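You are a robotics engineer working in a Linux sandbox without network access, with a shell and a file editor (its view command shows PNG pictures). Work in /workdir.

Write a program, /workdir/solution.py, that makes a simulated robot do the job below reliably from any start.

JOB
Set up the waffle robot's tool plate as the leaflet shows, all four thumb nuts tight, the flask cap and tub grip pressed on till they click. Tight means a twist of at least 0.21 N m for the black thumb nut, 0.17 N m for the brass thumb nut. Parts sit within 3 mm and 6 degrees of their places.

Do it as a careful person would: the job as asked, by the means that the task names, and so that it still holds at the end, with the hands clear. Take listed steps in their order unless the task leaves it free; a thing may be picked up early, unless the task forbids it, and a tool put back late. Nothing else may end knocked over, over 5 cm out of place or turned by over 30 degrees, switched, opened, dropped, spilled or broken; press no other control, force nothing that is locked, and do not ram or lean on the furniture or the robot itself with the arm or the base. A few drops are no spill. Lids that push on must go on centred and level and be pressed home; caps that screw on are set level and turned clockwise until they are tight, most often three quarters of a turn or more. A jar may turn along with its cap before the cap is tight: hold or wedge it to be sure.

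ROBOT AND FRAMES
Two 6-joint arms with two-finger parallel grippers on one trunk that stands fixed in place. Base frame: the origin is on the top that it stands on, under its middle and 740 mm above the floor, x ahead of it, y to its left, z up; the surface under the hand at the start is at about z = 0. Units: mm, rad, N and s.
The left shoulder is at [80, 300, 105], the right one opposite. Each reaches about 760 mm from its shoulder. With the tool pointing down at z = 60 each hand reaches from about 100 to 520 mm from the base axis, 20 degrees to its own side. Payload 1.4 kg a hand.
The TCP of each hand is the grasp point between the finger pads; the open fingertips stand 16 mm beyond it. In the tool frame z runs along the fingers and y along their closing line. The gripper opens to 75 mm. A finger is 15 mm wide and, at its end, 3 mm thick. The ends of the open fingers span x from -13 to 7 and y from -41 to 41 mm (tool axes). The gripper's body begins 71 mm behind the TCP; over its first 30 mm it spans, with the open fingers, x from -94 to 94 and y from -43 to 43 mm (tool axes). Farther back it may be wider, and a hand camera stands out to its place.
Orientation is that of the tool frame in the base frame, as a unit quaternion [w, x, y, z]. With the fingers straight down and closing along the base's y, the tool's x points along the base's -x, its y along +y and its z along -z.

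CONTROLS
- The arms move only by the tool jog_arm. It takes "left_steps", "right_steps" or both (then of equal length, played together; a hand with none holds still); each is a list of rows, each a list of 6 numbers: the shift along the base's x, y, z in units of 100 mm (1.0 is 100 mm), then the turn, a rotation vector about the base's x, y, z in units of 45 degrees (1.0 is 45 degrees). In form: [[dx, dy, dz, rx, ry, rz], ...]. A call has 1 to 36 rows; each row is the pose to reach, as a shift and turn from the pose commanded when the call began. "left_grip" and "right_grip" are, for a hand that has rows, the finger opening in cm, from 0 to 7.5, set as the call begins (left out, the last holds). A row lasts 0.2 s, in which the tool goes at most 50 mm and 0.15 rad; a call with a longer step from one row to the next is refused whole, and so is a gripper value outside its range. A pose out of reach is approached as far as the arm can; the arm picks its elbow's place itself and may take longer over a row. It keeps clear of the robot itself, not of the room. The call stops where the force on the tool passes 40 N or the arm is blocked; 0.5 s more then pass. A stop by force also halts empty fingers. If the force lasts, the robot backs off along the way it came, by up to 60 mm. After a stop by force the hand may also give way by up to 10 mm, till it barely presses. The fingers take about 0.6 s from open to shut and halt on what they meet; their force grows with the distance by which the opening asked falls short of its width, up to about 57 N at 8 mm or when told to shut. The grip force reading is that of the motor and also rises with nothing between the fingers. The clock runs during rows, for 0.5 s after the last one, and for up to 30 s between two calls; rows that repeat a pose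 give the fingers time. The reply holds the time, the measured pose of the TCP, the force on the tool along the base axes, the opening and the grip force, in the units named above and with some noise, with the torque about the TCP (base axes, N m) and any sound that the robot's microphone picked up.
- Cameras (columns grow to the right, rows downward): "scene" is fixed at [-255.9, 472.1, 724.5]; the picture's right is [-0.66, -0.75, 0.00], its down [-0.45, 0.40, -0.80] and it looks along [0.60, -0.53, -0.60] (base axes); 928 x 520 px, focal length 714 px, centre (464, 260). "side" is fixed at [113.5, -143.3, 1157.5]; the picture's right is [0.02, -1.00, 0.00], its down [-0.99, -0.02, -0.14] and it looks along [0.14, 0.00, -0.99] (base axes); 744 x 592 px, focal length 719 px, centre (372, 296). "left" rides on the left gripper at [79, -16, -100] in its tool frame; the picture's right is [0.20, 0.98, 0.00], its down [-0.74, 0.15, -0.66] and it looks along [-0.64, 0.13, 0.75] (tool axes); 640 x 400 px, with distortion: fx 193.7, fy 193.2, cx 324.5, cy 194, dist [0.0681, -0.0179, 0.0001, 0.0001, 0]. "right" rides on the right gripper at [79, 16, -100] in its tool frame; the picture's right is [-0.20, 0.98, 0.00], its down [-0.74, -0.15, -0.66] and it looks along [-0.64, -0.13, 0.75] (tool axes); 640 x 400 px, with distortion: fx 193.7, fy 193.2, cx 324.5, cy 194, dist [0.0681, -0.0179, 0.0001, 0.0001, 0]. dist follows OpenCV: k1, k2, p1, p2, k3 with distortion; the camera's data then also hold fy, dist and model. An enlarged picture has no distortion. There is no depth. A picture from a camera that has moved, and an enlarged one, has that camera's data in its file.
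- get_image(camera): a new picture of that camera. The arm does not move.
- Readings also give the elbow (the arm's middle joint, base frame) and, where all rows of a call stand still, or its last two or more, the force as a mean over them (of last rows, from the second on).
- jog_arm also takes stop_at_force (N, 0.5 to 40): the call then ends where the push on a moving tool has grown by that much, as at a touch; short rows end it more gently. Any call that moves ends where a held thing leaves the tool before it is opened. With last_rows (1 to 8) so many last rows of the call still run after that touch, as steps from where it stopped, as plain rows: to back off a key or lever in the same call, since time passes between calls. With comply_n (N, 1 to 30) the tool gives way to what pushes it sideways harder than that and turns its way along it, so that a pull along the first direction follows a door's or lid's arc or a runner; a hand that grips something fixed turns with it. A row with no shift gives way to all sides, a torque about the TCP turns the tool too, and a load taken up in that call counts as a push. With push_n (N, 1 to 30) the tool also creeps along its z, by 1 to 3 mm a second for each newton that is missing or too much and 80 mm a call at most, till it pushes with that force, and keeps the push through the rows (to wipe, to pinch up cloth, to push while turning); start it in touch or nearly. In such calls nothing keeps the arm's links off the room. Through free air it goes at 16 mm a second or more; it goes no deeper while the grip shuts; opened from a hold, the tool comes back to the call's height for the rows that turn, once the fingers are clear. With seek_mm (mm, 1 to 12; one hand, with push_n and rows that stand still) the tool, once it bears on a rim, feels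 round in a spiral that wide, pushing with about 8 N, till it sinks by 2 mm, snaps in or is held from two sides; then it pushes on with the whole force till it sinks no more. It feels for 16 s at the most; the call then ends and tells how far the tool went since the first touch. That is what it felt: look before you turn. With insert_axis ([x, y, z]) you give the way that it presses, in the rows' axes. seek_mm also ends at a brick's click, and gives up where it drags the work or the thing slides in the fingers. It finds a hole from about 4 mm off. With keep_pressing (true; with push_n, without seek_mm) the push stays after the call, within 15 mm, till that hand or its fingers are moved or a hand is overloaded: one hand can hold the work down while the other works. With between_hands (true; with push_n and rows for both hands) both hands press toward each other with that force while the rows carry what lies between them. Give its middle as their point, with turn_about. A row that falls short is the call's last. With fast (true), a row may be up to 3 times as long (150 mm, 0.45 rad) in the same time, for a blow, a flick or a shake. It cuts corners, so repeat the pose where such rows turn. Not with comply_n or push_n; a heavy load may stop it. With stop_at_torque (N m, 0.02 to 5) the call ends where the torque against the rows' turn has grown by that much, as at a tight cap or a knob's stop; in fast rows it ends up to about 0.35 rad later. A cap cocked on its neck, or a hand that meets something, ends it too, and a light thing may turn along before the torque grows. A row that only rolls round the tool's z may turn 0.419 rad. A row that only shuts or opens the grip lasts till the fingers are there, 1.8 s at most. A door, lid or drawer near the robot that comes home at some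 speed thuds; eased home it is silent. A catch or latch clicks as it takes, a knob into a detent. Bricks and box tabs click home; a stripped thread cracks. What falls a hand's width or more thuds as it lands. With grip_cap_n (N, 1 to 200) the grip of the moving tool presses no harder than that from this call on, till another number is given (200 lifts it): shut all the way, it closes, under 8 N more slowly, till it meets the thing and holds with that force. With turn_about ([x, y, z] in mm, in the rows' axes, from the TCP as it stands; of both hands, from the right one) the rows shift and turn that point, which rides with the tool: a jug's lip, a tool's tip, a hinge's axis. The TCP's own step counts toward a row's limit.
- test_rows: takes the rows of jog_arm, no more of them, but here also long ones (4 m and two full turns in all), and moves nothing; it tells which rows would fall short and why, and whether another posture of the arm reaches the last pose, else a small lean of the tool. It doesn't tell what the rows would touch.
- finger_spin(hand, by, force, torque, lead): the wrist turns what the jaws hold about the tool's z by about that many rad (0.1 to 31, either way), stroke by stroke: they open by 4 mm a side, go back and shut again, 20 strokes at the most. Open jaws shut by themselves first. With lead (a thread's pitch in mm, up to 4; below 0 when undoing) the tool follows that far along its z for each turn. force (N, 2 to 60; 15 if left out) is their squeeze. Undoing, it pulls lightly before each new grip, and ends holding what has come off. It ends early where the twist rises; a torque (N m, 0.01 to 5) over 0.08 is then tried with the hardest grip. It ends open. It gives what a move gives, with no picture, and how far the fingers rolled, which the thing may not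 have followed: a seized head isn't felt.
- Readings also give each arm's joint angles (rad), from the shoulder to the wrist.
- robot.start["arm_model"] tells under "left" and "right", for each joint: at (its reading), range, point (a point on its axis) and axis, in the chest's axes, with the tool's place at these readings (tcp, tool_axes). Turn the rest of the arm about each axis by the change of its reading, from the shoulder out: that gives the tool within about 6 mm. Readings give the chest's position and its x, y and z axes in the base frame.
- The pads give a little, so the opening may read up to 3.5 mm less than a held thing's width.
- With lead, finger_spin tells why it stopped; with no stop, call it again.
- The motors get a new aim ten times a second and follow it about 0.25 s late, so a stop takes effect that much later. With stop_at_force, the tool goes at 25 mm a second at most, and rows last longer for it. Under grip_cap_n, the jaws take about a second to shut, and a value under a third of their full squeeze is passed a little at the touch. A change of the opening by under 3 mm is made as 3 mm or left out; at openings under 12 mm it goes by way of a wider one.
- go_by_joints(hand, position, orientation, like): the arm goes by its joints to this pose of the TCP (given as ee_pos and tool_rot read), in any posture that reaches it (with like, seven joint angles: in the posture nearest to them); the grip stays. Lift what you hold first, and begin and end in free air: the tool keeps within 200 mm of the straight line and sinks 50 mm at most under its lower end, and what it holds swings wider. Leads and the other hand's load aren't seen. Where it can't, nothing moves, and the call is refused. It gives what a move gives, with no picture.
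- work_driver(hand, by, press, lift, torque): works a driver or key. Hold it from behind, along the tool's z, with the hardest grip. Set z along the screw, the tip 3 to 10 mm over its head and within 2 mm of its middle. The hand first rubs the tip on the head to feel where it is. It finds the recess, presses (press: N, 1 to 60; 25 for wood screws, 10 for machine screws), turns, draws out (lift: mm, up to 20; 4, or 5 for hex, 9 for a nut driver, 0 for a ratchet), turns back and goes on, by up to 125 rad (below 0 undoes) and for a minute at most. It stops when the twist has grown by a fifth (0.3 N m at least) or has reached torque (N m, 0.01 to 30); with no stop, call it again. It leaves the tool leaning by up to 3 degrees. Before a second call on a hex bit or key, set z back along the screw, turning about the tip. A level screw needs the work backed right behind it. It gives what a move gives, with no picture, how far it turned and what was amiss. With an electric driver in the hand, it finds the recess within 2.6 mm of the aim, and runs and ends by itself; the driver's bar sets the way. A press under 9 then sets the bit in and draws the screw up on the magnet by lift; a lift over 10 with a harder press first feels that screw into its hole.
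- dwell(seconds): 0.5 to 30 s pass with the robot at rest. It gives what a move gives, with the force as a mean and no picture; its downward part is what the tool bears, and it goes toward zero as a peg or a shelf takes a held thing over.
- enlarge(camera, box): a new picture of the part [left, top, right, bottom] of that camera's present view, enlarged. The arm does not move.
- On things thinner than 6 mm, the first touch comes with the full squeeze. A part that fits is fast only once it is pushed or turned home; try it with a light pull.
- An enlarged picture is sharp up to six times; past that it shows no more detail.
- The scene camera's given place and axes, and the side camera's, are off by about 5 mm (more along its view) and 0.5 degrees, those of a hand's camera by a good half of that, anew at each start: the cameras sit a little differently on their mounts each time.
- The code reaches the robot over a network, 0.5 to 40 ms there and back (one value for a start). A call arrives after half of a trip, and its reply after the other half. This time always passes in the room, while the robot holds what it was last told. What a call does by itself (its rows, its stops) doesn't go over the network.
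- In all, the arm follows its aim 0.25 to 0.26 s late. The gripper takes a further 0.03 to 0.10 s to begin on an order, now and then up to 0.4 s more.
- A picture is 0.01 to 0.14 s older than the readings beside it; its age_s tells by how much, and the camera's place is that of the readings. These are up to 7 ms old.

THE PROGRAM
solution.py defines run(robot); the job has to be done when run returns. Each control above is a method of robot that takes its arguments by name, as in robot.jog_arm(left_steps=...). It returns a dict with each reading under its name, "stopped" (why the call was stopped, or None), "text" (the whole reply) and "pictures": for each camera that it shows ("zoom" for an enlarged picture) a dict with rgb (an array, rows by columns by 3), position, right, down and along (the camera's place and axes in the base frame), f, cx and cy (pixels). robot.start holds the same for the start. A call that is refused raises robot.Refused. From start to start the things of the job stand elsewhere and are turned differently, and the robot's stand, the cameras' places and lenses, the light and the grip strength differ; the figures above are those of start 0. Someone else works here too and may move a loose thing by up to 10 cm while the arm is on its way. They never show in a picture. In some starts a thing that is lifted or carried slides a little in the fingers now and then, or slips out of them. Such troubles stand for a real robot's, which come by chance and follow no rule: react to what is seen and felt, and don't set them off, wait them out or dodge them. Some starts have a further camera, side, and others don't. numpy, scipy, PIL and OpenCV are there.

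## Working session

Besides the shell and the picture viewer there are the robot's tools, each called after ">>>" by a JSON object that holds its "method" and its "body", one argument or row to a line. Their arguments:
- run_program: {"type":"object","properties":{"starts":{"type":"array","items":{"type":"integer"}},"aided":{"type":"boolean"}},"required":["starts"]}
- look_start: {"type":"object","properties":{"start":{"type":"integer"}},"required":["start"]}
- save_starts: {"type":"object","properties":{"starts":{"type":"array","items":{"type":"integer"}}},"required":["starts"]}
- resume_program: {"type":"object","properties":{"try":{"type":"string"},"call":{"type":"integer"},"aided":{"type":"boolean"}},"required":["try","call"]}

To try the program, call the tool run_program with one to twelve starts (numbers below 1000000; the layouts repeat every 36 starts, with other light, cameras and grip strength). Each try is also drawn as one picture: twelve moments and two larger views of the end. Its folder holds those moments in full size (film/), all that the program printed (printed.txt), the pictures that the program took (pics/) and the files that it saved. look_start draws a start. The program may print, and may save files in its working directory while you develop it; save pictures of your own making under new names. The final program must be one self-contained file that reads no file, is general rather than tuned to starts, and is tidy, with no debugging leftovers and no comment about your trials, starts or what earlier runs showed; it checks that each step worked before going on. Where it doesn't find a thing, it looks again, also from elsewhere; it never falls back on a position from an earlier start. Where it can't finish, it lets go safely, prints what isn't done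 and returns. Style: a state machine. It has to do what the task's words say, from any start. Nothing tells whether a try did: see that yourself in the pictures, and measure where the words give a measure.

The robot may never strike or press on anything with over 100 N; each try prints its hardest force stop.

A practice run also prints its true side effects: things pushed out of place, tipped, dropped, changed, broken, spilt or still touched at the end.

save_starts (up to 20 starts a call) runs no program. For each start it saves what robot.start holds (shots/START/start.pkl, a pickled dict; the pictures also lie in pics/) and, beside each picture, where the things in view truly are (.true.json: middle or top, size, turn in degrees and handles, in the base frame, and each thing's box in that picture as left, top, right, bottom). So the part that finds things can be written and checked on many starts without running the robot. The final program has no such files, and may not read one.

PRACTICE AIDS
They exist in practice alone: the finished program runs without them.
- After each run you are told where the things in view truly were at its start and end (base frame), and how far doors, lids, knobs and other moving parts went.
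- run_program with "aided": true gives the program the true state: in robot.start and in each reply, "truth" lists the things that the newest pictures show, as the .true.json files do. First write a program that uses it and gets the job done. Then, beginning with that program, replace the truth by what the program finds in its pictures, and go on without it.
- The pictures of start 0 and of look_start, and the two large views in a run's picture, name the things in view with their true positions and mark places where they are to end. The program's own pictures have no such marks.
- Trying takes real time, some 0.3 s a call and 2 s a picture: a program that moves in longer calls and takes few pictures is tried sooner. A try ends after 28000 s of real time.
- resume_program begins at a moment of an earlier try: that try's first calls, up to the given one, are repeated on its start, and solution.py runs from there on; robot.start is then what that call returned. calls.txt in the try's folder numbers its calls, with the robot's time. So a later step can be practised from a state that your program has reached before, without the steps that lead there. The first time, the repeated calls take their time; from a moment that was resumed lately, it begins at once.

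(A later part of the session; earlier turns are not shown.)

>>> {"method": "run_program", "body": {
  "starts": [189,225,216,217,218,222,224,228,232,235]
}}

```text
start 189: the program ran to its end; ended at 1150 s after 815 calls; force stops 0; side effects: none; picture: runs/066_start189/film.png
truly, at the start (base frame, mm): fork dock middle [228.0, 81.0, 6.0], turned -77.0 degrees; flask holder middle [403.0, 116.0, 18.0], turned -76.0 degrees; tub cradle middle [290.0, -370.0, 8.0], turned -81.0 degrees; fork body middle [368.0, 201.0, 23.0], turned 2.0 degrees; fork skewer middle [59.0, 180.0, 6.0], turned 106.0 degrees; fork skewer middle [403.0, 336.0, 6.0], turned -36.0 degrees; fork clamp middle [452.0, 213.0, 8.0], turned 178.0 degrees; small flask middle [436.0, -305.0, 46.0], turned -171.0 degrees; small batter tub middle [170.0, -504.0, 23.0], turned -54.0 degrees; corded pull block middle [488.0, -394.0, 16.0], turned 163.0 degrees; oil brush middle [359.0, -525.0, 36.0], turned 19.0 degrees; black thumb nut middle [434.0, -14.0, 8.0], turned -15.0 degrees; black thumb nut middle [159.0, -198.0, 8.0], turned 169.0 degrees; black thumb nut middle [464.0, -223.0, 8.0], turned -155.0 degrees; brass thumb nut middle [449.0, -478.0, 8.0], turned -119.0 degrees; flask cap middle [449.0, -96.0, 9.0], turned 4.0 degrees
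truly, at the end (base frame, mm): fork dock middle [276.0, -25.0, 18.0], turned -90.0 degrees; flask holder middle [279.0, -115.0, 30.0], turned -90.0 degrees; tub cradle middle [315.0, -200.0, 20.0], turned -90.0 degrees; fork body middle [304.0, -25.0, 38.0], turned 91.0 degrees; fork skewer middle [348.0, -6.0, 32.0], turned -90.0 degrees; fork skewer middle [348.0, -44.0, 32.0], turned -90.0 degrees; fork clamp middle [304.0, -25.0, 43.0], turned 89.0 degrees; small flask middle [306.0, -113.0, 62.0], turned -140.0 degrees; small batter tub middle [342.0, -200.0, 39.0], turned -90.0 degrees; corded pull block middle [260.0, -280.0, 28.0], turned 90.0 degrees; oil brush middle [360.0, -280.0, 52.0], turned -85.0 degrees; black thumb nut middle [237.0, -115.0, 30.0], turned -42.0 degrees; black thumb nut middle [237.0, -200.0, 30.0], turned 45.0 degrees; black thumb nut middle [237.0, -25.0, 30.0], turned 35.0 degrees; brass thumb nut middle [304.0, -25.0, 59.0], turned 99.0 degrees; flask cap middle [306.0, -113.0, 105.0], turned 154.0 degrees
The plate is set up.
real 1454 cpu 119 MB 371

start 225: the program ran to its end; ended at 1123 s after 817 calls; force stops 0; side effects: none; picture: runs/066_start225/film.png
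truly, at the start (base frame, mm): fork dock middle [228.0, 81.0, 6.0], turned -77.0 degrees; flask holder middle [403.0, 116.0, 18.0], turned -76.0 degrees; tub cradle middle [290.0, -370.0, 8.0], turned -81.0 degrees; fork body middle [368.0, 201.0, 23.0], turned 2.0 degrees; fork skewer middle [59.0, 180.0, 6.0], turned 106.0 degrees; fork skewer middle [403.0, 336.0, 6.0], turned -36.0 degrees; fork clamp middle [452.0, 213.0, 8.0], turned 178.0 degrees; small flask middle [436.0, -305.0, 46.0], turned -171.0 degrees; small batter tub middle [170.0, -504.0, 23.0], turned -54.0 degrees; corded pull block middle [488.0, -394.0, 16.0], turned 163.0 degrees; oil brush middle [359.0, -525.0, 36.0], turned 19.0 degrees; black thumb nut middle [434.0, -14.0, 8.0], turned -15.0 degrees; black thumb nut middle [159.0, -198.0, 8.0], turned 169.0 degrees; black thumb nut middle [464.0, -223.0, 8.0], turned -155.0 degrees; brass thumb nut middle [449.0, -478.0, 8.0], turned -119.0 degrees; flask cap middle [449.0, -96.0, 9.0], turned 4.0 degrees
truly, at the end (base frame, mm): fork dock middle [277.0, -25.0, 18.0], turned -90.0 degrees; flask holder middle [279.0, -115.0, 30.0], turned -90.0 degrees; tub cradle middle [315.0, -200.0, 20.0], turned -90.0 degrees; fork body middle [304.0, -26.0, 38.0], turned 91.0 degrees; fork skewer middle [348.0, -7.0, 32.0], turned -90.0 degrees; fork skewer middle [348.0, -45.0, 32.0], turned -90.0 degrees; fork clamp middle [304.0, -26.0, 43.0], turned 89.0 degrees; small flask middle [306.0, -116.0, 62.0], turned 9.0 degrees; small batter tub middle [342.0, -200.0, 39.0], turned -90.0 degrees; corded pull block middle [260.0, -280.0, 28.0], turned 90.0 degrees; oil brush middle [360.0, -280.0, 52.0], turned -86.0 degrees; black thumb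 nut middle [237.0, -115.0, 30.0], turned 4.0 degrees; black thumb nut middle [237.0, -200.0, 30.0], turned -126.0 degrees; black thumb nut middle [237.0, -25.0, 30.0], turned 36.0 degrees; brass thumb nut middle [304.0, -26.0, 59.0], turned 95.0 degrees; flask cap middle [306.0, -116.0, 105.0], turned 19.0 degrees
The plate is set up.
real 1510 cpu 117 MB 368

start 216: the program ran to its end; ended at 1296 s after 931 calls; force stops 0; side effects: none; picture: runs/066_start216/film.png
truly, at the start (base frame, mm): fork dock middle [314.0, 127.0, 6.0], turned 166.0 degrees; flask holder middle [141.0, -54.0, 18.0], turned -163.0 degrees; tub cradle middle [271.0, -405.0, 8.0], turned 98.0 degrees; fork body middle [505.0, -20.0, 23.0], turned 155.0 degrees; fork skewer middle [426.0, 231.0, 6.0], turned -14.0 degrees; fork skewer middle [514.0, 221.0, 6.0], turned -39.0 degrees; fork clamp middle [475.0, 112.0, 8.0], turned -95.0 degrees; small flask middle [545.0, -540.0, 46.0], turned 49.0 degrees; small batter tub middle [212.0, -540.0, 23.0], turned -19.0 degrees; corded pull block middle [476.0, -190.0, 16.0], turned -13.0 degrees; oil brush middle [542.0, -457.0, 36.0], turned -129.0 degrees; black thumb nut middle [479.0, 48.0, 8.0], turned -101.0 degrees; black thumb nut middle [216.0, 111.0, 8.0], turned 154.0 degrees; black thumb nut middle [158.0, -241.0, 8.0], turned -20.0 degrees; brass thumb nut middle [507.0, -111.0, 8.0], turned -60.0 degrees; flask cap middle [437.0, -118.0, 9.0], turned -78.0 degrees
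truly, at the end (base frame, mm): fork dock middle [277.0, -25.0, 18.0], turned -90.0 degrees; flask holder middle [279.0, -115.0, 30.0], turned -90.0 degrees; tub cradle middle [315.0, -200.0, 20.0], turned -90.0 degrees; fork body middle [304.0, -25.0, 38.0], turned 91.0 degrees; fork skewer middle [348.0, -6.0, 32.0], turned -90.0 degrees; fork skewer middle [348.0, -44.0, 32.0], turned -90.0 degrees; fork clamp middle [304.0, -25.0, 43.0], turned 88.0 degrees; small flask middle [307.0, -114.0, 62.0], turned 123.0 degrees; small batter tub middle [342.0, -200.0, 39.0], turned -90.0 degrees; corded pull block middle [260.0, -280.0, 28.0], turned 90.0 degrees; oil brush middle [360.0, -280.0, 52.0], turned 126.0 degrees; black thumb nut middle [237.0, -25.0, 30.0], turned -7.0 degrees; black thumb nut middle [237.0, -115.0, 30.0], turned 85.0 degrees; black thumb nut middle [237.0, -200.0, 30.0], turned -5.0 degrees; brass thumb nut middle [304.0, -25.0, 59.0], turned -98.0 degrees; flask cap middle [307.0, -114.0, 105.0], turned 101.0 degrees
The plate is set up.
real 1651 cpu 175 MB 372

start 217: the program ran to its end; ended at 1173 s after 854 calls; force stops 0; side effects: none; picture: runs/066_start217/film.png
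truly, at the start (base frame, mm): fork dock middle [332.0, 377.0, 6.0], turned -80.0 degrees; flask holder middle [268.0, 626.0, 18.0], turned -165.0 degrees; tub cradle middle [170.0, -101.0, 8.0], turned 100.0 degrees; fork body middle [117.0, 131.0, 23.0], turned 12.0 degrees; fork skewer middle [414.0, 515.0, 6.0], turned 143.0 degrees; fork skewer middle [183.0, 412.0, 6.0], turned -171.0 degrees; fork clamp middle [469.0, 330.0, 8.0], turned 134.0 degrees; small flask middle [388.0, -140.0, 46.0], turned 65.0 degrees; small batter tub middle [327.0, -298.0, 23.0], turned 3.0 degrees; corded pull block middle [199.0, -233.0, 16.0], turned 53.0 degrees; oil brush middle [318.0, -53.0, 36.0], turned -138.0 degrees; black thumb nut middle [435.0, 219.0, 8.0], turned 15.0 degrees; black thumb nut middle [404.0, -64.0, 8.0], turned -154.0 degrees; black thumb nut middle [564.0, -76.0, 8.0], turned 136.0 degrees; brass thumb nut middle [318.0, -128.0, 8.0], turned 63.0 degrees; flask cap middle [461.0, 114.0, 9.0], turned 127.0 degrees
truly, at the end (base frame, mm): fork dock middle [276.0, 275.0, 18.0], turned -90.0 degrees; flask holder middle [278.0, 185.0, 30.0], turned -90.0 degrees; tub cradle middle [315.0, 100.0, 20.0], turned -90.0 degrees; fork body middle [304.0, 275.0, 38.0], turned 92.0 degrees; fork skewer middle [348.0, 257.0, 32.0], turned -89.0 degrees; fork skewer middle [348.0, 295.0, 32.0], turned -90.0 degrees; fork clamp middle [304.0, 276.0, 43.0], turned 89.0 degrees; small flask middle [305.0, 186.0, 62.0], turned 81.0 degrees; small batter tub middle [342.0, 100.0, 39.0], turned -90.0 degrees; corded pull block middle [260.0, 20.0, 28.0], turned -90.0 degrees; oil brush middle [360.0, 20.0, 52.0], turned 103.0 degrees; black thumb nut middle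 [237.0, 100.0, 30.0], turned 16.0 degrees; black thumb nut middle [237.0, 185.0, 30.0], turned 89.0 degrees; black thumb nut middle [237.0, 275.0, 30.0], turned 170.0 degrees; brass thumb nut middle [304.0, 275.0, 59.0], turned 118.0 degrees; flask cap middle [305.0, 186.0, 105.0], turned -68.0 degrees
The plate is set up.
real 1528 cpu 108 MB 372

start 218: the program ran to its end; ended at 1126 s after 797 calls; force stops 0; side effects: none; picture: runs/066_start218/film.png
truly, at the start (base frame, mm): fork dock middle [291.0, 56.0, 6.0], turned -122.0 degrees; flask holder middle [454.0, 17.0, 18.0], turned 13.0 degrees; tub cradle middle [244.0, -528.0, 8.0], turned -114.0 degrees; fork body middle [216.0, 231.0, 23.0], turned -61.0 degrees; fork skewer middle [593.0, -1.0, 6.0], turned -46.0 degrees; fork skewer middle [86.0, 117.0, 6.0], turned 35.0 degrees; fork clamp middle [473.0, 186.0, 8.0], turned -82.0 degrees; small flask middle [169.0, -667.0, 46.0], turned -151.0 degrees; small batter tub middle [530.0, -637.0, 23.0], turned 66.0 degrees; corded pull block middle [365.0, -678.0, 16.0], turned -131.0 degrees; oil brush middle [428.0, -545.0, 36.0], turned 81.0 degrees; black thumb nut middle [354.0, 148.0, 8.0], turned 5.0 degrees; black thumb nut middle [508.0, -253.0, 8.0], turned 2.0 degrees; black thumb nut middle [446.0, -270.0, 8.0], turned 52.0 degrees; brass thumb nut middle [189.0, -78.0, 8.0], turned -126.0 degrees; flask cap middle [450.0, -85.0, 9.0], turned -159.0 degrees
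truly, at the end (base frame, mm): fork dock middle [277.0, -125.0, 18.0], turned -90.0 degrees; flask holder middle [278.0, -215.0, 30.0], turned -90.0 degrees; tub cradle middle [315.0, -299.0, 20.0], turned -90.0 degrees; fork body middle [304.0, -126.0, 38.0], turned 91.0 degrees; fork skewer middle [348.0, -107.0, 32.0], turned -90.0 degrees; fork skewer middle [348.0, -145.0, 32.0], turned -90.0 degrees; fork clamp middle [304.0, -126.0, 43.0], turned 89.0 degrees; small flask middle [307.0, -217.0, 62.0], turned 134.0 degrees; small batter tub middle [342.0, -299.0, 39.0], turned -90.0 degrees; corded pull block middle [260.0, -380.0, 28.0], turned 90.0 degrees; oil brush middle [361.0, -380.0, 52.0], turned -129.0 degrees; black thumb nut middle [237.0, -125.0, 30.0], turned -92.0 degrees; black thumb nut middle [237.0, -215.0, 30.0], turned 110.0 degrees; black thumb nut middle [237.0, -300.0, 30.0], turned -74.0 degrees; brass thumb nut middle [304.0, -126.0, 59.0], turned 171.0 degrees; flask cap middle [307.0, -217.0, 105.0], turned 171.0 degrees
The plate is set up.
real 1433 cpu 101 MB 381

start 222: the program ran to its end; ended at 1087 s after 796 calls; force stops 0; side effects: none; picture: runs/066_start222/film.png
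truly, at the start (base frame, mm): fork dock middle [144.0, 447.0, 6.0], turned -61.0 degrees; flask holder middle [374.0, 295.0, 18.0], turned -99.0 degrees; tub cradle middle [188.0, -171.0, 8.0], turned -91.0 degrees; fork body middle [246.0, 315.0, 23.0], turned -111.0 degrees; fork skewer middle [477.0, 19.0, 6.0], turned -175.0 degrees; fork skewer middle [399.0, 397.0, 6.0], turned -91.0 degrees; fork clamp middle [525.0, 453.0, 8.0], turned -28.0 degrees; small flask middle [305.0, -401.0, 46.0], turned -87.0 degrees; small batter tub middle [284.0, -260.0, 23.0], turned -81.0 degrees; corded pull block middle [363.0, -168.0, 16.0], turned -152.0 degrees; oil brush middle [425.0, -137.0, 36.0], turned -177.0 degrees; black thumb nut middle [251.0, 518.0, 8.0], turned -35.0 degrees; black thumb nut middle [181.0, 69.0, 8.0], turned -6.0 degrees; black thumb nut middle [524.0, 241.0, 8.0], turned 42.0 degrees; brass thumb nut middle [477.0, -205.0, 8.0], turned -40.0 degrees; flask cap middle [492.0, 189.0, 9.0], turned 4.0 degrees
truly, at the end (base frame, mm): fork dock middle [276.0, 175.0, 18.0], turned -90.0 degrees; flask holder middle [278.0, 85.0, 30.0], turned -90.0 degrees; tub cradle middle [314.0, 0.0, 20.0], turned -90.0 degrees; fork body middle [304.0, 174.0, 38.0], turned 91.0 degrees; fork skewer middle [348.0, 156.0, 32.0], turned -90.0 degrees; fork skewer middle [348.0, 193.0, 32.0], turned -90.0 degrees; fork clamp middle [304.0, 174.0, 43.0], turned -91.0 degrees; small flask middle [307.0, 86.0, 62.0], turned 137.0 degrees; small batter tub middle [342.0, 1.0, 39.0], turned -90.0 degrees; corded pull block middle [260.0, -80.0, 28.0], turned -90.0 degrees; oil brush middle [360.0, -80.0, 52.0], turned -177.0 degrees; black thumb nut middle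 [237.0, 175.0, 30.0], turned 106.0 degrees; black thumb nut middle [237.0, 0.0, 30.0], turned -16.0 degrees; black thumb nut middle [237.0, 85.0, 30.0], turned -41.0 degrees; brass thumb nut middle [304.0, 174.0, 59.0], turned 51.0 degrees; flask cap middle [307.0, 86.0, 105.0], turned 123.0 degrees
The plate is set up.
real 1369 cpu 106 MB 366

start 224: the program ran to its end; ended at 1224 s after 923 calls; force stops 0; side effects: none; picture: runs/066_start224/film.png
truly, at the start (base frame, mm): fork dock middle [251.0, -29.0, 6.0], turned -103.0 degrees; flask holder middle [429.0, -11.0, 18.0], turned -54.0 degrees; tub cradle middle [226.0, -474.0, 8.0], turned -78.0 degrees; fork body middle [470.0, 172.0, 23.0], turned 80.0 degrees; fork skewer middle [66.0, 106.0, 6.0], turned 161.0 degrees; fork skewer middle [371.0, 244.0, 6.0], turned -21.0 degrees; fork clamp middle [143.0, -61.0, 8.0], turned -108.0 degrees; small flask middle [498.0, -629.0, 46.0], turned 162.0 degrees; small batter tub middle [152.0, -625.0, 23.0], turned -93.0 degrees; corded pull block middle [452.0, -245.0, 16.0], turned 97.0 degrees; oil brush middle [319.0, -657.0, 36.0], turned 11.0 degrees; black thumb nut middle [504.0, 82.0, 8.0], turned -80.0 degrees; black thumb nut middle [343.0, 89.0, 8.0], turned -119.0 degrees; black thumb nut middle [497.0, -161.0, 8.0], turned -30.0 degrees; brass thumb nut middle [437.0, -183.0, 8.0], turned 5.0 degrees; flask cap middle [191.0, -174.0, 9.0], turned -159.0 degrees
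truly, at the end (base frame, mm): fork dock middle [277.0, -125.0, 18.0], turned -89.0 degrees; flask holder middle [278.0, -215.0, 30.0], turned -90.0 degrees; tub cradle middle [315.0, -300.0, 20.0], turned -90.0 degrees; fork body middle [304.0, -125.0, 38.0], turned -88.0 degrees; fork skewer middle [349.0, -143.0, 32.0], turned -90.0 degrees; fork skewer middle [348.0, -105.0, 32.0], turned -90.0 degrees; fork clamp middle [304.0, -125.0, 43.0], turned -92.0 degrees; small flask middle [306.0, -214.0, 62.0], turned -138.0 degrees; small batter tub middle [342.0, -300.0, 39.0], turned -90.0 degrees; corded pull block middle [260.0, -380.0, 28.0], turned 90.0 degrees; oil brush middle [360.0, -380.0, 52.0], turned -94.0 degrees; black thumb nut middle [237.0, -125.0, 30.0], turned -154.0 degrees; black thumb nut middle [237.0, -215.0, 30.0], turned 79.0 degrees; black thumb nut middle [237.0, -300.0, 30.0], turned 33.0 degrees; brass thumb nut middle [304.0, -125.0, 59.0], turned -97.0 degrees; flask cap middle [306.0, -214.0, 105.0], turned 171.0 degrees
The plate is set up.
real 1604 cpu 132 MB 374

start 228: the program ran to its end; ended at 1102 s after 787 calls; force stops 0; side effects: none; picture: runs/066_start228/film.png
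truly, at the start (base frame, mm): fork dock middle [217.0, 67.0, 6.0], turned 88.0 degrees; flask holder middle [377.0, 140.0, 18.0], turned -108.0 degrees; tub cradle middle [347.0, -406.0, 8.0], turned -75.0 degrees; fork body middle [570.0, 190.0, 23.0], turned 170.0 degrees; fork skewer middle [145.0, 191.0, 6.0], turned 97.0 degrees; fork skewer middle [198.0, 294.0, 6.0], turned 85.0 degrees; fork clamp middle [390.0, 260.0, 8.0], turned 41.0 degrees; small flask middle [587.0, -517.0, 46.0], turned -11.0 degrees; small batter tub middle [233.0, -530.0, 23.0], turned -103.0 degrees; corded pull block middle [505.0, -564.0, 16.0], turned 91.0 degrees; oil brush middle [441.0, -541.0, 36.0], turned 114.0 degrees; black thumb nut middle [438.0, 3.0, 8.0], turned -170.0 degrees; black thumb nut middle [166.0, -59.0, 8.0], turned 94.0 degrees; black thumb nut middle [522.0, -197.0, 8.0], turned -84.0 degrees; brass thumb nut middle [486.0, -75.0, 8.0], turned -174.0 degrees; flask cap middle [511.0, -335.0, 9.0], turned 148.0 degrees
truly, at the end (base frame, mm): fork dock middle [277.0, -25.0, 18.0], turned -90.0 degrees; flask holder middle [279.0, -115.0, 30.0], turned -90.0 degrees; tub cradle middle [314.0, -200.0, 20.0], turned -90.0 degrees; fork body middle [304.0, -25.0, 38.0], turned 91.0 degrees; fork skewer middle [348.0, -6.0, 32.0], turned -90.0 degrees; fork skewer middle [348.0, -44.0, 32.0], turned -90.0 degrees; fork clamp middle [304.0, -25.0, 43.0], turned 88.0 degrees; small flask middle [306.0, -114.0, 62.0], turned 36.0 degrees; small batter tub middle [342.0, -200.0, 39.0], turned -90.0 degrees; corded pull block middle [260.0, -280.0, 28.0], turned -90.0 degrees; oil brush middle [360.0, -281.0, 52.0], turned 159.0 degrees; black thumb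 nut middle [237.0, -115.0, 30.0], turned -18.0 degrees; black thumb nut middle [237.0, -200.0, 30.0], turned -67.0 degrees; black thumb nut middle [237.0, -25.0, 30.0], turned -81.0 degrees; brass thumb nut middle [304.0, -25.0, 59.0], turned 152.0 degrees; flask cap middle [306.0, -114.0, 105.0], turned -32.0 degrees
The plate is set up.
real 1501 cpu 124 MB 369

start 232: the program ran to its end; ended at 1168 s after 820 calls; force stops 0; side effects: none; picture: runs/066_start232/film.png
truly, at the start (base frame, mm): fork dock middle [295.0, 101.0, 6.0], turned 67.0 degrees; flask holder middle [453.0, 124.0, 18.0], turned -108.0 degrees; tub cradle middle [342.0, -372.0, 8.0], turned -103.0 degrees; fork body middle [568.0, 173.0, 23.0], turned -164.0 degrees; fork skewer middle [330.0, 256.0, 6.0], turned -19.0 degrees; fork skewer middle [127.0, 178.0, 6.0], turned -46.0 degrees; fork clamp middle [162.0, 20.0, 8.0], turned 105.0 degrees; small flask middle [433.0, -542.0, 46.0], turned -59.0 degrees; small batter tub middle [293.0, -582.0, 23.0], turned 133.0 degrees; corded pull block middle [528.0, -359.0, 16.0], turned -21.0 degrees; oil brush middle [557.0, -430.0, 36.0], turned -137.0 degrees; black thumb nut middle [517.0, -246.0, 8.0], turned -95.0 degrees; black thumb nut middle [76.0, 42.0, 8.0], turned -53.0 degrees; black thumb nut middle [504.0, -31.0, 8.0], turned -103.0 degrees; brass thumb nut middle [430.0, -121.0, 8.0], turned 129.0 degrees; flask cap middle [443.0, -289.0, 9.0], turned 108.0 degrees
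truly, at the end (base frame, mm): fork dock middle [277.0, -25.0, 18.0], turned -90.0 degrees; flask holder middle [279.0, -115.0, 30.0], turned -90.0 degrees; tub cradle middle [315.0, -199.0, 20.0], turned -90.0 degrees; fork body middle [304.0, -24.0, 38.0], turned 92.0 degrees; fork skewer middle [348.0, -5.0, 32.0], turned -89.0 degrees; fork skewer middle [348.0, -43.0, 32.0], turned -90.0 degrees; fork clamp middle [304.0, -24.0, 43.0], turned 89.0 degrees; small flask middle [307.0, -116.0, 62.0], turned 16.0 degrees; small batter tub middle [342.0, -199.0, 39.0], turned -90.0 degrees; corded pull block middle [260.0, -280.0, 28.0], turned 91.0 degrees; oil brush middle [360.0, -280.0, 52.0], turned -122.0 degrees; black thumb nut middle [237.0, -200.0, 30.0], turned 145.0 degrees; black thumb nut middle [237.0, -115.0, 30.0], turned 66.0 degrees; black thumb nut middle [237.0, -25.0, 30.0], turned -114.0 degrees; brass thumb nut middle [304.0, -24.0, 59.0], turned -115.0 degrees; flask cap middle [307.0, -116.0, 105.0], turned -12.0 degrees
The plate is set up.
real 1517 cpu 132 MB 372

start 235: the program ran to its end; ended at 1179 s after 795 calls; force stops 12, the hardest at 58 N; side effects: none; picture: runs/066_start235/film.png
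truly, at the start (base frame, mm): fork dock middle [259.0, 473.0, 6.0], turned 70.0 degrees; flask holder middle [478.0, 517.0, 18.0], turned -157.0 degrees; tub cradle middle [190.0, 43.0, 8.0], turned 79.0 degrees; fork body middle [372.0, 638.0, 23.0], turned 64.0 degrees; fork skewer middle [240.0, 681.0, 6.0], turned -76.0 degrees; fork skewer middle [385.0, 742.0, 6.0], turned -61.0 degrees; fork clamp middle [49.0, 495.0, 8.0], turned -143.0 degrees; small flask middle [619.0, -69.0, 46.0], turned 131.0 degrees; small batter tub middle [320.0, -178.0, 23.0], turned -36.0 degrees; corded pull block middle [441.0, 37.0, 16.0], turned 4.0 degrees; oil brush middle [430.0, 137.0, 36.0], turned 137.0 degrees; black thumb nut middle [430.0, 403.0, 8.0], turned 168.0 degrees; black thumb nut middle [521.0, 158.0, 8.0], turned 172.0 degrees; black thumb nut middle [502.0, 323.0, 8.0], turned -106.0 degrees; brass thumb nut middle [137.0, 319.0, 8.0], turned -2.0 degrees; flask cap middle [492.0, 243.0, 9.0], turned -94.0 degrees
truly, at the end (base frame, mm): fork dock middle [277.0, 375.0, 18.0], turned -90.0 degrees; flask holder middle [279.0, 285.0, 30.0], turned -90.0 degrees; tub cradle middle [315.0, 200.0, 20.0], turned -90.0 degrees; fork body middle [299.0, 374.0, 45.0], turned -84.0 degrees; fork skewer middle [340.0, 397.0, 33.0], turned -85.0 degrees; fork skewer middle [344.0, 359.0, 34.0], turned -85.0 degrees; fork clamp middle [299.0, 374.0, 49.0], turned 93.0 degrees; small flask middle [619.0, -69.0, 46.0], turned 131.0 degrees; small batter tub middle [320.0, -178.0, 23.0], turned -36.0 degrees; corded pull block middle [441.0, 37.0, 16.0], turned 4.0 degrees; oil brush middle [430.0, 137.0, 36.0], turned 137.0 degrees; black thumb nut middle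 [237.0, 200.0, 30.0], turned 115.0 degrees; black thumb nut middle [237.0, 375.0, 30.0], turned 73.0 degrees; black thumb nut middle [237.0, 285.0, 30.0], turned -26.0 degrees; brass thumb nut middle [301.0, 374.0, 65.0], turned 31.0 degrees; flask cap middle [492.0, 243.0, 9.0], turned -94.0 degrees
Not done: brass nut, batter tub, flask, tub grip, flask cap, oil brush, pull block.
real 1584 cpu 162 MB 280
```

```bash
cd /workdir && grep -v test_rows runs/066_start235/log.txt | grep -E "\] [A-Z!]" | cut -c1-170 | sed -n 1,200p | awk 'NR>45' | head -130
```

```text
[92|205s] ALIGN 
[93|206s]     jog_ar l 2 [-1.8 1.6 -10.6]  -> [251.1 206.5 52.3] F [0 -1 1] M [-0.01 0.09 0.03] gap 29.2 55.2   t126
[94|208s] INSERT [0.2 0.3 23.8][0.3 -0.2 0.2]
[95|209s]     jog_ar l 3 [-0.3 -0.3 -6.5]  -> [250.6 206.6 45.6] F [-0 -1 2] M [0.02 0.11 0.05] gap 29.2 55.4   t127
[96|210s]     jog_ar l 2 [-0.0 -0.4 -6.0]  -> [250.9 206.4 39.5] F [2 -2 1] M [0.07 0.09 0.02] gap 29.2 55.0   t128
[97|211s]     jog_ar l 2 [0.0 -0.1 -6.0]  -> [250.9 206.3 33.2] F [1 -0 0] M [0.07 0.07 -0.01] gap 29.2 54.3   t129
[98|212s]     jog_ar l 3 [-0.1 -0.3 -7.0]  -> [251.2 206.4 27.5] F [-1 -1 9] M [0.11 -0.43 -0.01] gap 29.2 54.8   t131
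[98|212s] RELEASE [0.2 0.2 -1.4][0.2 0.0 -0.1]
[99|213s]     jog_ar l 1 [0.0 0.0 0.0] {'left_grip': 3.5} -> [251.5 204.0 27.9] F [1 -3 12] M [0.15 -0.14 -0.05] gap 35.0 0.0   t132
[100|214s]     jog_ar l 4 [-0.4 -1.4 30.9]  -> [250.7 204.4 55.3] F [-0 0 -1] M [0.00 -0.04 0.04] gap 35.2 0.1   t133
[101|215s] CHECK [0.2 -0.3 -0.1] 0.6
[101|215s] CHOOSE flask holder try 0 missing []
[103|216s] APPROACH holder left w58+14 tilt 0 skew 0 at [493 491 -0] -> final
[104|219s]     jog_ar l 19 [237.9 286.0 64.5]  -> [488.7 490.5 122.0] F [-7 -2 -2] M [-0.02 -0.03 -0.03] gap 35.2 0.1   t138
[105|220s]     jog_ar l 1 [0.0 0.0 0.0] {'left_grip': 7.2} -> [488.4 490.1 121.2] F [3 0 2] M [-0.03 0.03 0.01] gap 72.0 0.0   t139
[107|223s]     jog_ar l 5 [1.4 0.7 -61.0]  -> [489.7 491.0 61.8] F [1 0 1] M [-0.01 0.07 0.00] gap 72.0 0.0   t141
[109|225s]     jog_ar l 2 [-0.9 -0.3 -21.7]  -> [487.8 490.0 40.8] F [0 1 2] M [-0.01 0.07 -0.02] gap 72.0 0.0   t142
[110|226s] GRASP 
[111|227s]     jog_ar l 2 [0.1 2.1 -8.4]  -> [488.3 491.9 32.1] F [1 -0 3] M [-0.03 0.05 -0.03] gap 72.0 0.1   t143
[112|228s]     jog_ar l 1 [0.6 -1.1 -4.1]  -> [488.8 492.1 27.2] F [-6 -2 -1] M [0.02 0.04 0.02] gap 72.0 0.0   t144
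[113|229s]     jog_ar l 1 [0.0 0.0 0.0] {'grip_cap_n': 200.0, 'left_grip': 0.0} -> [488.7 491.7 25.4] F [3 1 1] M [-0.04 0.07 0.00] gap 57.5 54.8   t145
[114|230s]     jog_ar l 2 [-1.1 0.0 5.4]  -> [488.8 492.0 31.9] F [3 -1 -0] M [0.05 -0.05 0.06] gap 57.5 55.6   t146
[115|231s] CARRY 
[116|237s]     jog_ar l 22 [-186.1 -205.2 39.2]  -> [302.8 286.9 71.5] F [3 1 2] M [0.02 0.09 -0.03] gap 57.5 54.6   t151
[117|238s] ALIGN 
[118|240s]     jog_ar l 2 [-2.7 -0.2 -11.3]  -> [299.2 287.4 59.9] F [2 -0 0] M [0.01 0.06 -0.02] gap 57.5 55.0   t153
[120|242s]     jog_ar l 1 [-0.0 -0.0 1.0]  -> [299.3 287.0 59.6] F [-4 1 -1] M [-0.01 0.01 0.05] gap 57.5 54.9   t154
[122|244s]     jog_ar l 1 [0.6 0.2 0.6]  -> [299.9 287.2 60.4] F [-3 0 -2] M [0.04 -0.06 0.02] gap 57.5 54.7   t155
[123|245s] INSERT [-0.6 -0.2 23.6][-0.0 0.1 -0.1]
[124|247s]     jog_ar l 3 [1.2 0.3 -7.5]  -> [301.0 287.0 54.7] F [0 -1 0] M [-0.04 0.04 -0.01] gap 57.5 54.9   t156
[125|248s]     jog_ar l 3 [0.1 -0.2 -6.0]  -> [301.5 287.2 47.8] F [0 -1 -0] M [0.03 0.05 -0.02] gap 57.5 54.9   t157
[126|249s]     jog_ar l 3 [0.1 -0.0 -6.0]  -> [301.0 287.5 42.6] F [0 -0 1] M [0.00 0.05 -0.01] gap 57.5 54.8   t159
[127|249s]     jog_ar l 3 [0.1 -0.1 -7.0]  -> [301.2 287.7 35.7] F [1 -0 3] M [0.00 -0.11 -0.03] gap 57.5 54.9   t160
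[127|249s] RELEASE [0.3 0.5 -1.0][0.1 0.2 -0.1]
[128|251s]     jog_ar l 1 [0.0 0.0 0.0] {'left_grip': 6.3} -> [300.8 287.7 35.5] F [1 -0 2] M [0.00 0.05 -0.01] gap 63.5 0.1   t161
[129|251s]     jog_ar l 4 [-1.0 0.6 30.0]  -> [300.4 288.0 63.2] F [-1 -1 -2] M [-0.03 -0.09 0.04] gap 63.5 0.1   t162
[130|252s] CHECK [0.2 0.0 -0.5] 0.2
[130|252s] CHOOSE fork dock try 0 missing []
[132|254s] APPROACH dock left w30+14 tilt 0 skew 0 at [236 482 -0] -> final
[133|257s]     jog_ar l 27 [-15.1 163.9 54.7]  -> [284.9 450.2 119.0] F [-4 -3 -2] M [0.03 -0.06 -0.04] gap 63.5 0.1   t169
[134|258s]     jog_ar l 1 [0.0 0.0 0.0] {'left_grip': 4.4} -> [285.4 450.6 119.0] F [-2 -2 -1] M [0.01 0.00 -0.04] gap 44.4 0.0   t170
[136|261s]     jog_ar l 6 [-1.8 -0.1 -76.0]  -> [282.4 451.2 43.8] F [-1 -2 0] M [0.01 0.02 0.04] gap 44.4 0.0   t172
[138|263s]     jog_ar l 2 [0.8 -0.2 -20.6]  -> [283.3 451.6 23.0] F [-1 -0 2] M [-0.04 0.00 0.06] gap 44.4 0.0   t173
[139|264s] GRASP 
[140|265s]     jog_ar l 1 [0.5 -0.1 -6.2]  -> [283.1 451.2 16.5] F [-3 -2 1] M [0.00 0.00 0.00] gap 44.4 0.1   t174
[141|266s]     jog_ar l 1 [0.3 0.1 -3.8]  -> [284.0 451.2 12.5] F [-2 -1 0] M [-0.03 0.02 -0.01] gap 44.4 0.1   t175
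[142|266s]     jog_ar l 1 [0.0 0.0 0.0] {'grip_cap_n': 200.0, 'left_grip': 0.0} -> [284.0 451.6 12.3] F [-3 -2 0] M [0.02 -0.01 0.02] gap 29.0 55.6   t176
[143|267s]     jog_ar l 2 [-0.2 -0.2 8.3]  -> [284.4 450.8 18.9] F [1 1 -2] M [0.04 -0.05 -0.01] gap 29.0 54.6   t177
[144|268s] CARRY 
[145|276s]     jog_ar l 33 [-36.6 -77.3 45.8]  -> [248.5 373.0 66.8] F [-1 1 1] M [-0.04 0.05 -0.01] gap 29.0 55.2   t185
[146|277s] ALIGN 
[147|279s]     jog_ar l 2 [-2.0 0.3 -11.4]  -> [245.8 374.1 55.4] F [1 -0 1] M [0.05 0.06 -0.01] gap 29.0 55.2   t186
[148|280s] INSERT [-0.1 0.0 24.6][-0.1 -0.3 -0.2]
[149|281s]     jog_ar l 3 [0.2 -0.4 -7.0]  -> [245.2 373.2 51.7] F [2 0 14] M [-0.10 -0.10 -0.05] gap 29.0 55.1   t187
[149|281s] ALIGN 
[150|282s]     jog_ar l 1 [-0.8 0.1 7.7]  -> [244.6 374.4 55.4] F [-0 -1 -2] M [0.01 0.01 0.02] gap 29.0 55.3   t188
[152|284s]     jog_ar l 1 [2.2 -0.2 -0.4]  -> [246.9 373.7 55.2] F [-3 -0 -1] M [-0.01 0.04 0.01] gap 29.0 55.3   t189
[153|285s] INSERT [0.3 0.7 23.4][0.0 0.0 0.1]
[154|286s]     jog_ar l 3 [-0.7 -0.9 -7.8]  -> [246.4 373.7 47.9] F [0 1 1] M [-0.01 0.06 -0.02] gap 29.0 55.3   t191
[155|287s]     jog_ar l 2 [0.2 -0.2 -6.1]  -> [247.1 372.8 42.2] F [0 -0 0] M [-0.02 0.08 0.04] gap 29.0 54.8   t192
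[156|288s]     jog_ar l 3 [-0.0 0.4 -6.0]  -> [246.8 373.2 36.2] F [-0 1 2] M [0.02 0.04 0.03] gap 29.0 54.7   t193
[157|289s]     jog_ar l 3 [0.1 0.0 -6.5]  -> [247.2 373.5 30.3] F [2 1 6] M [-0.20 -0.38 0.07] gap 29.0 54.8   t194
[157|289s] RELEASE [0.7 -0.0 -1.1][0.1 -0.1 -0.1]
[158|290s]     jog_ar l 1 [0.0 0.0 0.0] {'left_grip': 3.5} -> [247.2 373.0 30.1] F [-1 1 1] M [-0.04 0.06 -0.03] gap 35.0 0.0   t195
[159|292s]     jog_ar l 4 [-0.1 -0.7 29.8]  -> [247.7 372.4 57.4] F [0 0 -2] M [0.01 -0.04 -0.01] gap 35.0 0.0   t196
[160|293s] CHECK [0.2 -0.2 -0.5] 0.2
[160|293s] CHOOSE black nut of the tub cradle try 0 missing []
[162|294s] APPROACH nut left w28+14 tilt 0 skew 0 at [433 401 0] -> final
[163|297s]     jog_ar l 13 [182.5 26.5 64.7]  -> [430.5 398.6 124.4] F [1 -0 2] M [-0.01 0.00 0.00] gap 35.0 0.1   t200
[164|297s]     jog_ar l 1 [0.0 0.0 0.0] {'left_grip': 4.2} -> [430.0 398.5 123.7] F [2 1 2] M [0.01 0.03 0.01] gap 42.1 0.1   t201
[166|299s]     jog_ar l 6 [-0.3 1.4 -73.5]  -> [428.5 399.6 51.9] F [1 0 3] M [0.01 0.03 0.01] gap 42.1 0.1   t203
[168|301s]     jog_ar l 2 [0.9 1.9 -20.4]  -> [428.8 402.1 31.2] F [3 1 0] M [-0.06 0.02 -0.04] gap 42.1 0.1   t204
[169|302s] GRASP 
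[170|303s]     jog_ar l 1 [0.4 -1.3 -6.3]  -> [429.4 400.6 25.3] F [0 -1 1] M [0.01 0.06 -0.03] gap 42.1 0.0   t205
[171|304s]     jog_ar l 1 [-0.1 0.5 -4.2]  -> [429.1 401.0 21.3] F [-2 1 1] M [-0.01 0.01 -0.07] gap 42.1 0.1   t206
[172|304s]     jog_ar l 1 [0.0 0.0 0.0] {'grip_cap_n': 200.0, 'left_grip': 0.0} -> [429.3 400.6 20.4] F [-3 -1 1] M [-0.03 -0.06 -0.01] gap 26.7 55.4   t207
[173|305s]     jog_ar l 2 [-0.8 -0.6 9.2]  -> [429.8 400.7 26.6] F [-1 -0 -2] M [0.01 -0.05 -0.04] gap 26.7 54.8   t208
[174|306s] CARRY 
[175|310s]     jog_ar l 19 [-186.0 -194.4 38.3]  -> [242.8 207.8 67.1] F [1 -0 2] M [0.08 0.04 -0.05] gap 26.7 54.9   t212
[176|311s] ALIGN 
[177|312s]     jog_ar l 2 [-0.3 -0.8 -10.9]  -> [242.9 206.0 56.7] F [1 0 2] M [-0.03 0.01 -0.04] gap 26.7 55.1   t214
[179|314s]     jog_ar l 1 [-1.3 1.2 -0.0]  -> [242.2 206.3 55.5] F [1 0 -0] M [-0.01 0.00 -0.03] gap 26.7 54.9   t215
[180|315s] INSERT [-0.5 -0.5 13.6][0.1 0.0 -0.0]
[181|316s]     jog_ar l 3 [1.4 -0.2 -9.0]  -> [242.7 206.9 49.2] F [3 -2 11] M [-0.26 0.11 0.07] gap 26.7 55.1   t216
[181|316s] RELEASE [0.1 0.0 6.8][0.3 0.3 0.0]
[182|317s]     jog_ar l 1 [0.0 0.0 0.0] {'left_grip': 3.3} -> [242.7 207.2 47.1] F [1 -1 2] M [0.03 0.04 -0.02] gap 32.7 0.0   t217
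[183|318s]     jog_ar l 4 [-0.6 1.0 29.2]  -> [244.0 207.0 74.0] F [0 -0 -2] M [-0.04 -0.07 0.02] gap 32.7 0.0   t218
[184|319s] CHOOSE black nut of the tub cradle try 1 missing []
[184|319s] REACH_NUT [0.1 -0.2 7.2] 0.3
[185|322s]     jog_ar l 23 [-4.5 -4.3 -6.1]  -> [237.7 202.8 70.1] F [2 -1 1] M [0.04 0.07 -0.07] gap 32.7 0.1   t224
[186|323s]     jog_ar l 1 [0.0 0.0 0.0] {'left_grip': 4.0} -> [238.0 202.8 70.0] F [-1 1 -1] M [-0.02 0.05 0.00] gap 39.8 0.1   t225
[188|325s]     jog_ar l 4 [-1.3 0.3 -25.3]  -> [236.4 203.2 44.2] F [-0 1 1] M [0.04 0.05 -0.04] gap 39.8 0.0   t226
[188|325s] RUN_DOWN [-0.0 -0.2 7.3] 0.0
[189|329s]     jog_ar l 13 [8.1 2.2 4.2] {'grip_cap_n': 26, 'stop_at_torque': 0.1, 'fast': True, 'left_grip': 0.0} -> [244.8 204.0 47.1] F [4 -4 -5] M [0.12 0.11 0.06] ga
[190|331s]     jog_ar l 13 [-9.3 -2.2 -3.9] {'fast': True, 'left_grip': 4.0} -> [237.5 203.6 44.6] F [4 -0 1] M [0.01 -0.04 -0.02] gap 40.5 0.0   t234
[191|332s] RUN_DOWN [-0.1 -0.2 6.6] 0.1
[192|337s]     jog_ar l 13 [6.2 3.1 2.2] {'grip_cap_n': 26, 'stop_at_torque': 0.1, 'fast': True, 'left_grip': 0.0} -> [244.4 203.7 47.3] F [2 -1 -2] M [-0.07 0.04 0.12] g
[193|338s]     jog_ar l 13 [-9.0 -3.9 -3.6] {'fast': True, 'left_grip': 4.0} -> [235.2 202.4 43.7] F [3 0 1] M [-0.03 -0.05 -0.02] gap 39.6 0.0   t243
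[194|340s] RUN_DOWN [-0.2 -0.2 5.6] 0.1
[195|345s]     jog_ar l 13 [9.1 3.4 1.4] {'grip_cap_n': 26, 'stop_at_torque': 0.1, 'fast': True, 'left_grip': 0.0} -> [245.0 204.3 45.9] F [2 -3 4] M [0.16 0.10 0.06] gap
[196|348s]     jog_ar l 13 [-9.1 -4.2 -3.0] {'fast': True, 'left_grip': 4.0} -> [235.6 201.8 42.1] F [3 1 0] M [0.07 -0.03 -0.02] gap 39.8 0.0   t252
[197|349s] RUN_DOWN [-0.2 -0.2 4.8] 0.2
[198|354s]     jog_ar l 13 [8.8 3.6 2.3] {'grip_cap_n': 26, 'stop_at_torque': 0.1, 'fast': True, 'left_grip': 0.0} -> [244.9 204.0 44.9] F [3 -2 -0] M [-0.10 -0.12 0.02] 
[199|356s]     jog_ar l 13 [-8.9 -3.2 -3.3] {'fast': True, 'left_grip': 4.0} -> [234.2 202.3 40.7] F [2 0 1] M [0.02 -0.01 -0.02] gap 40.0 0.0   t261
[200|357s] RUN_DOWN [-0.2 -0.2 4.0] 0.2
[201|362s]     jog_ar l 13 [9.5 4.0 3.1] {'grip_cap_n': 26, 'stop_at_torque': 0.1, 'fast': True, 'left_grip': 0.0} -> [245.5 204.1 44.0] F [3 -3 -0] M [0.16 0.22 0.04] ga
[202|365s]     jog_ar l 13 [-9.1 -4.3 -3.2] {'fast': True, 'left_grip': 4.0} -> [234.6 201.4 40.4] F [2 1 1] M [-0.01 0.01 -0.02] gap 39.8 0.0   t270
[203|366s] RUN_DOWN [-0.2 -0.2 3.0] 0.2
[204|371s]     jog_ar l 13 [9.6 3.7 2.5] {'grip_cap_n': 26, 'stop_at_torque': 0.1, 'fast': True, 'left_grip': 0.0} -> [245.5 203.8 43.0] F [4 -2 0] M [0.05 0.15 0.07] gap
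[205|374s]     jog_ar l 13 [-9.0 -3.1 -3.2] {'fast': True, 'left_grip': 4.0} -> [236.1 201.5 40.4] F [4 0 -0] M [0.02 -0.05 -0.03] gap 39.8 0.0   t278
[206|375s] RUN_DOWN [-0.2 -0.2 2.2] 0.2
[207|380s]     jog_ar l 13 [8.6 3.9 1.6] {'grip_cap_n': 26, 'stop_at_torque': 0.1, 'fast': True, 'left_grip': 0.0} -> [245.4 204.3 42.5] F [1 -2 4] M [-0.22 -0.05 0.09] g
[208|383s]     jog_ar l 13 [-9.3 -3.4 -3.2] {'fast': True, 'left_grip': 4.0} -> [234.3 202.1 37.5] F [4 0 1] M [-0.01 -0.02 -0.09] gap 39.6 0.1   t286
[209|384s] RUN_DOWN [-0.2 -0.2 1.3] 0.2
[210|391s]     jog_ar l 13 [10.5 2.9 3.6] {'grip_cap_n': 26, 'stop_at_torque': 0.1, 'fast': True, 'left_grip': 0.0} -> [244.9 204.1 41.1] F [-2 3 -6] M [-0.01 -0.02 0.10]
[211|393s]     jog_ar l 13 [-9.0 -3.1 -3.2] {'fast': True, 'left_grip': 4.0} -> [236.5 202.5 39.2] F [3 1 -0] M [-0.01 -0.04 -0.01] gap 40.5 0.0   t296
[212|394s] RUN_DOWN [-0.2 -0.2 0.6] 0.2
[213|400s]     jog_ar l 13 [8.3 2.8 1.1] {'grip_cap_n': 26, 'stop_at_torque': 0.1, 'fast': True, 'left_grip': 0.0} -> [245.7 204.6 41.9] F [-2 2 0] M [-0.14 0.24 -0.11] g
[214|402s]     jog_ar l 12 [-10.6 -2.9 -4.2] {'fast': True, 'left_grip': 4.0} -> [236.2 201.3 38.1] F [4 1 1] M [-0.01 -0.02 -0.01] gap 40.5 0.1   t304
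[215|403s] TIGHTEN [-0.2 -0.3 0.2] 0.3
[216|404s]     jog_ar l 1 [0.0 0.0 0.0] {'grip_cap_n': 200.0, 'left_grip': 0.0} -> [235.8 201.3 37.8] F [-1 2 -1] M [-0.08 0.00 -0.06] gap 26.7 54.6   t305
[217|405s]     jog_ar l 2 [0.2 1.8 -0.9]  -> [236.2 202.8 38.1] F [-4 -0 3] M [0.19 -0.44 0.18] gap 26.7 55.1   t306
[218|406s]     jog_ar l 2 [0.6 0.2 0.1]  -> [236.2 202.9 38.2] F [1 -2 3] M [0.21 0.24 0.29] gap 26.7 54.7   t307
[219|407s]     jog_ar l 2 [-0.1 0.0 0.2]  -> [235.9 202.5 38.3] F [-2 0 4] M [0.08 0.22 0.35] gap 26.7 55.3   t308
[220|408s]     jog_ar l 2 [0.1 0.3 0.2]  -> [235.8 202.9 38.4] F [-2 2 2] M [-0.12 -0.36 0.45] gap 26.5 54.9   t309
[221|409s]     jog_ar l 2 [0.0 0.1 0.2]  -> [236.0 203.7 38.3] F [-3 0 4] M [-0.02 -0.12 0.40] gap 26.2 54.9   t310
[222|410s]     jog_ar l 1 [0.0 0.0 0.0] {'left_grip': 4.0} -> [234.3 203.2 38.1] F [-2 1 0] M [-0.01 0.05 0.09] gap 40.2 0.0   t311
[223|411s]     jog_ar l 4 [-2.4 0.5 28.4]  -> [234.0 203.9 64.3] F [-0 -0 -2] M [-0.01 -0.03 0.00] gap 40.2 0.0   t312
[224|412s] CHECK [-0.3 -0.2 0.2] 0.3
[224|412s] CHOOSE black nut of the flask holder try 0 missing []
```

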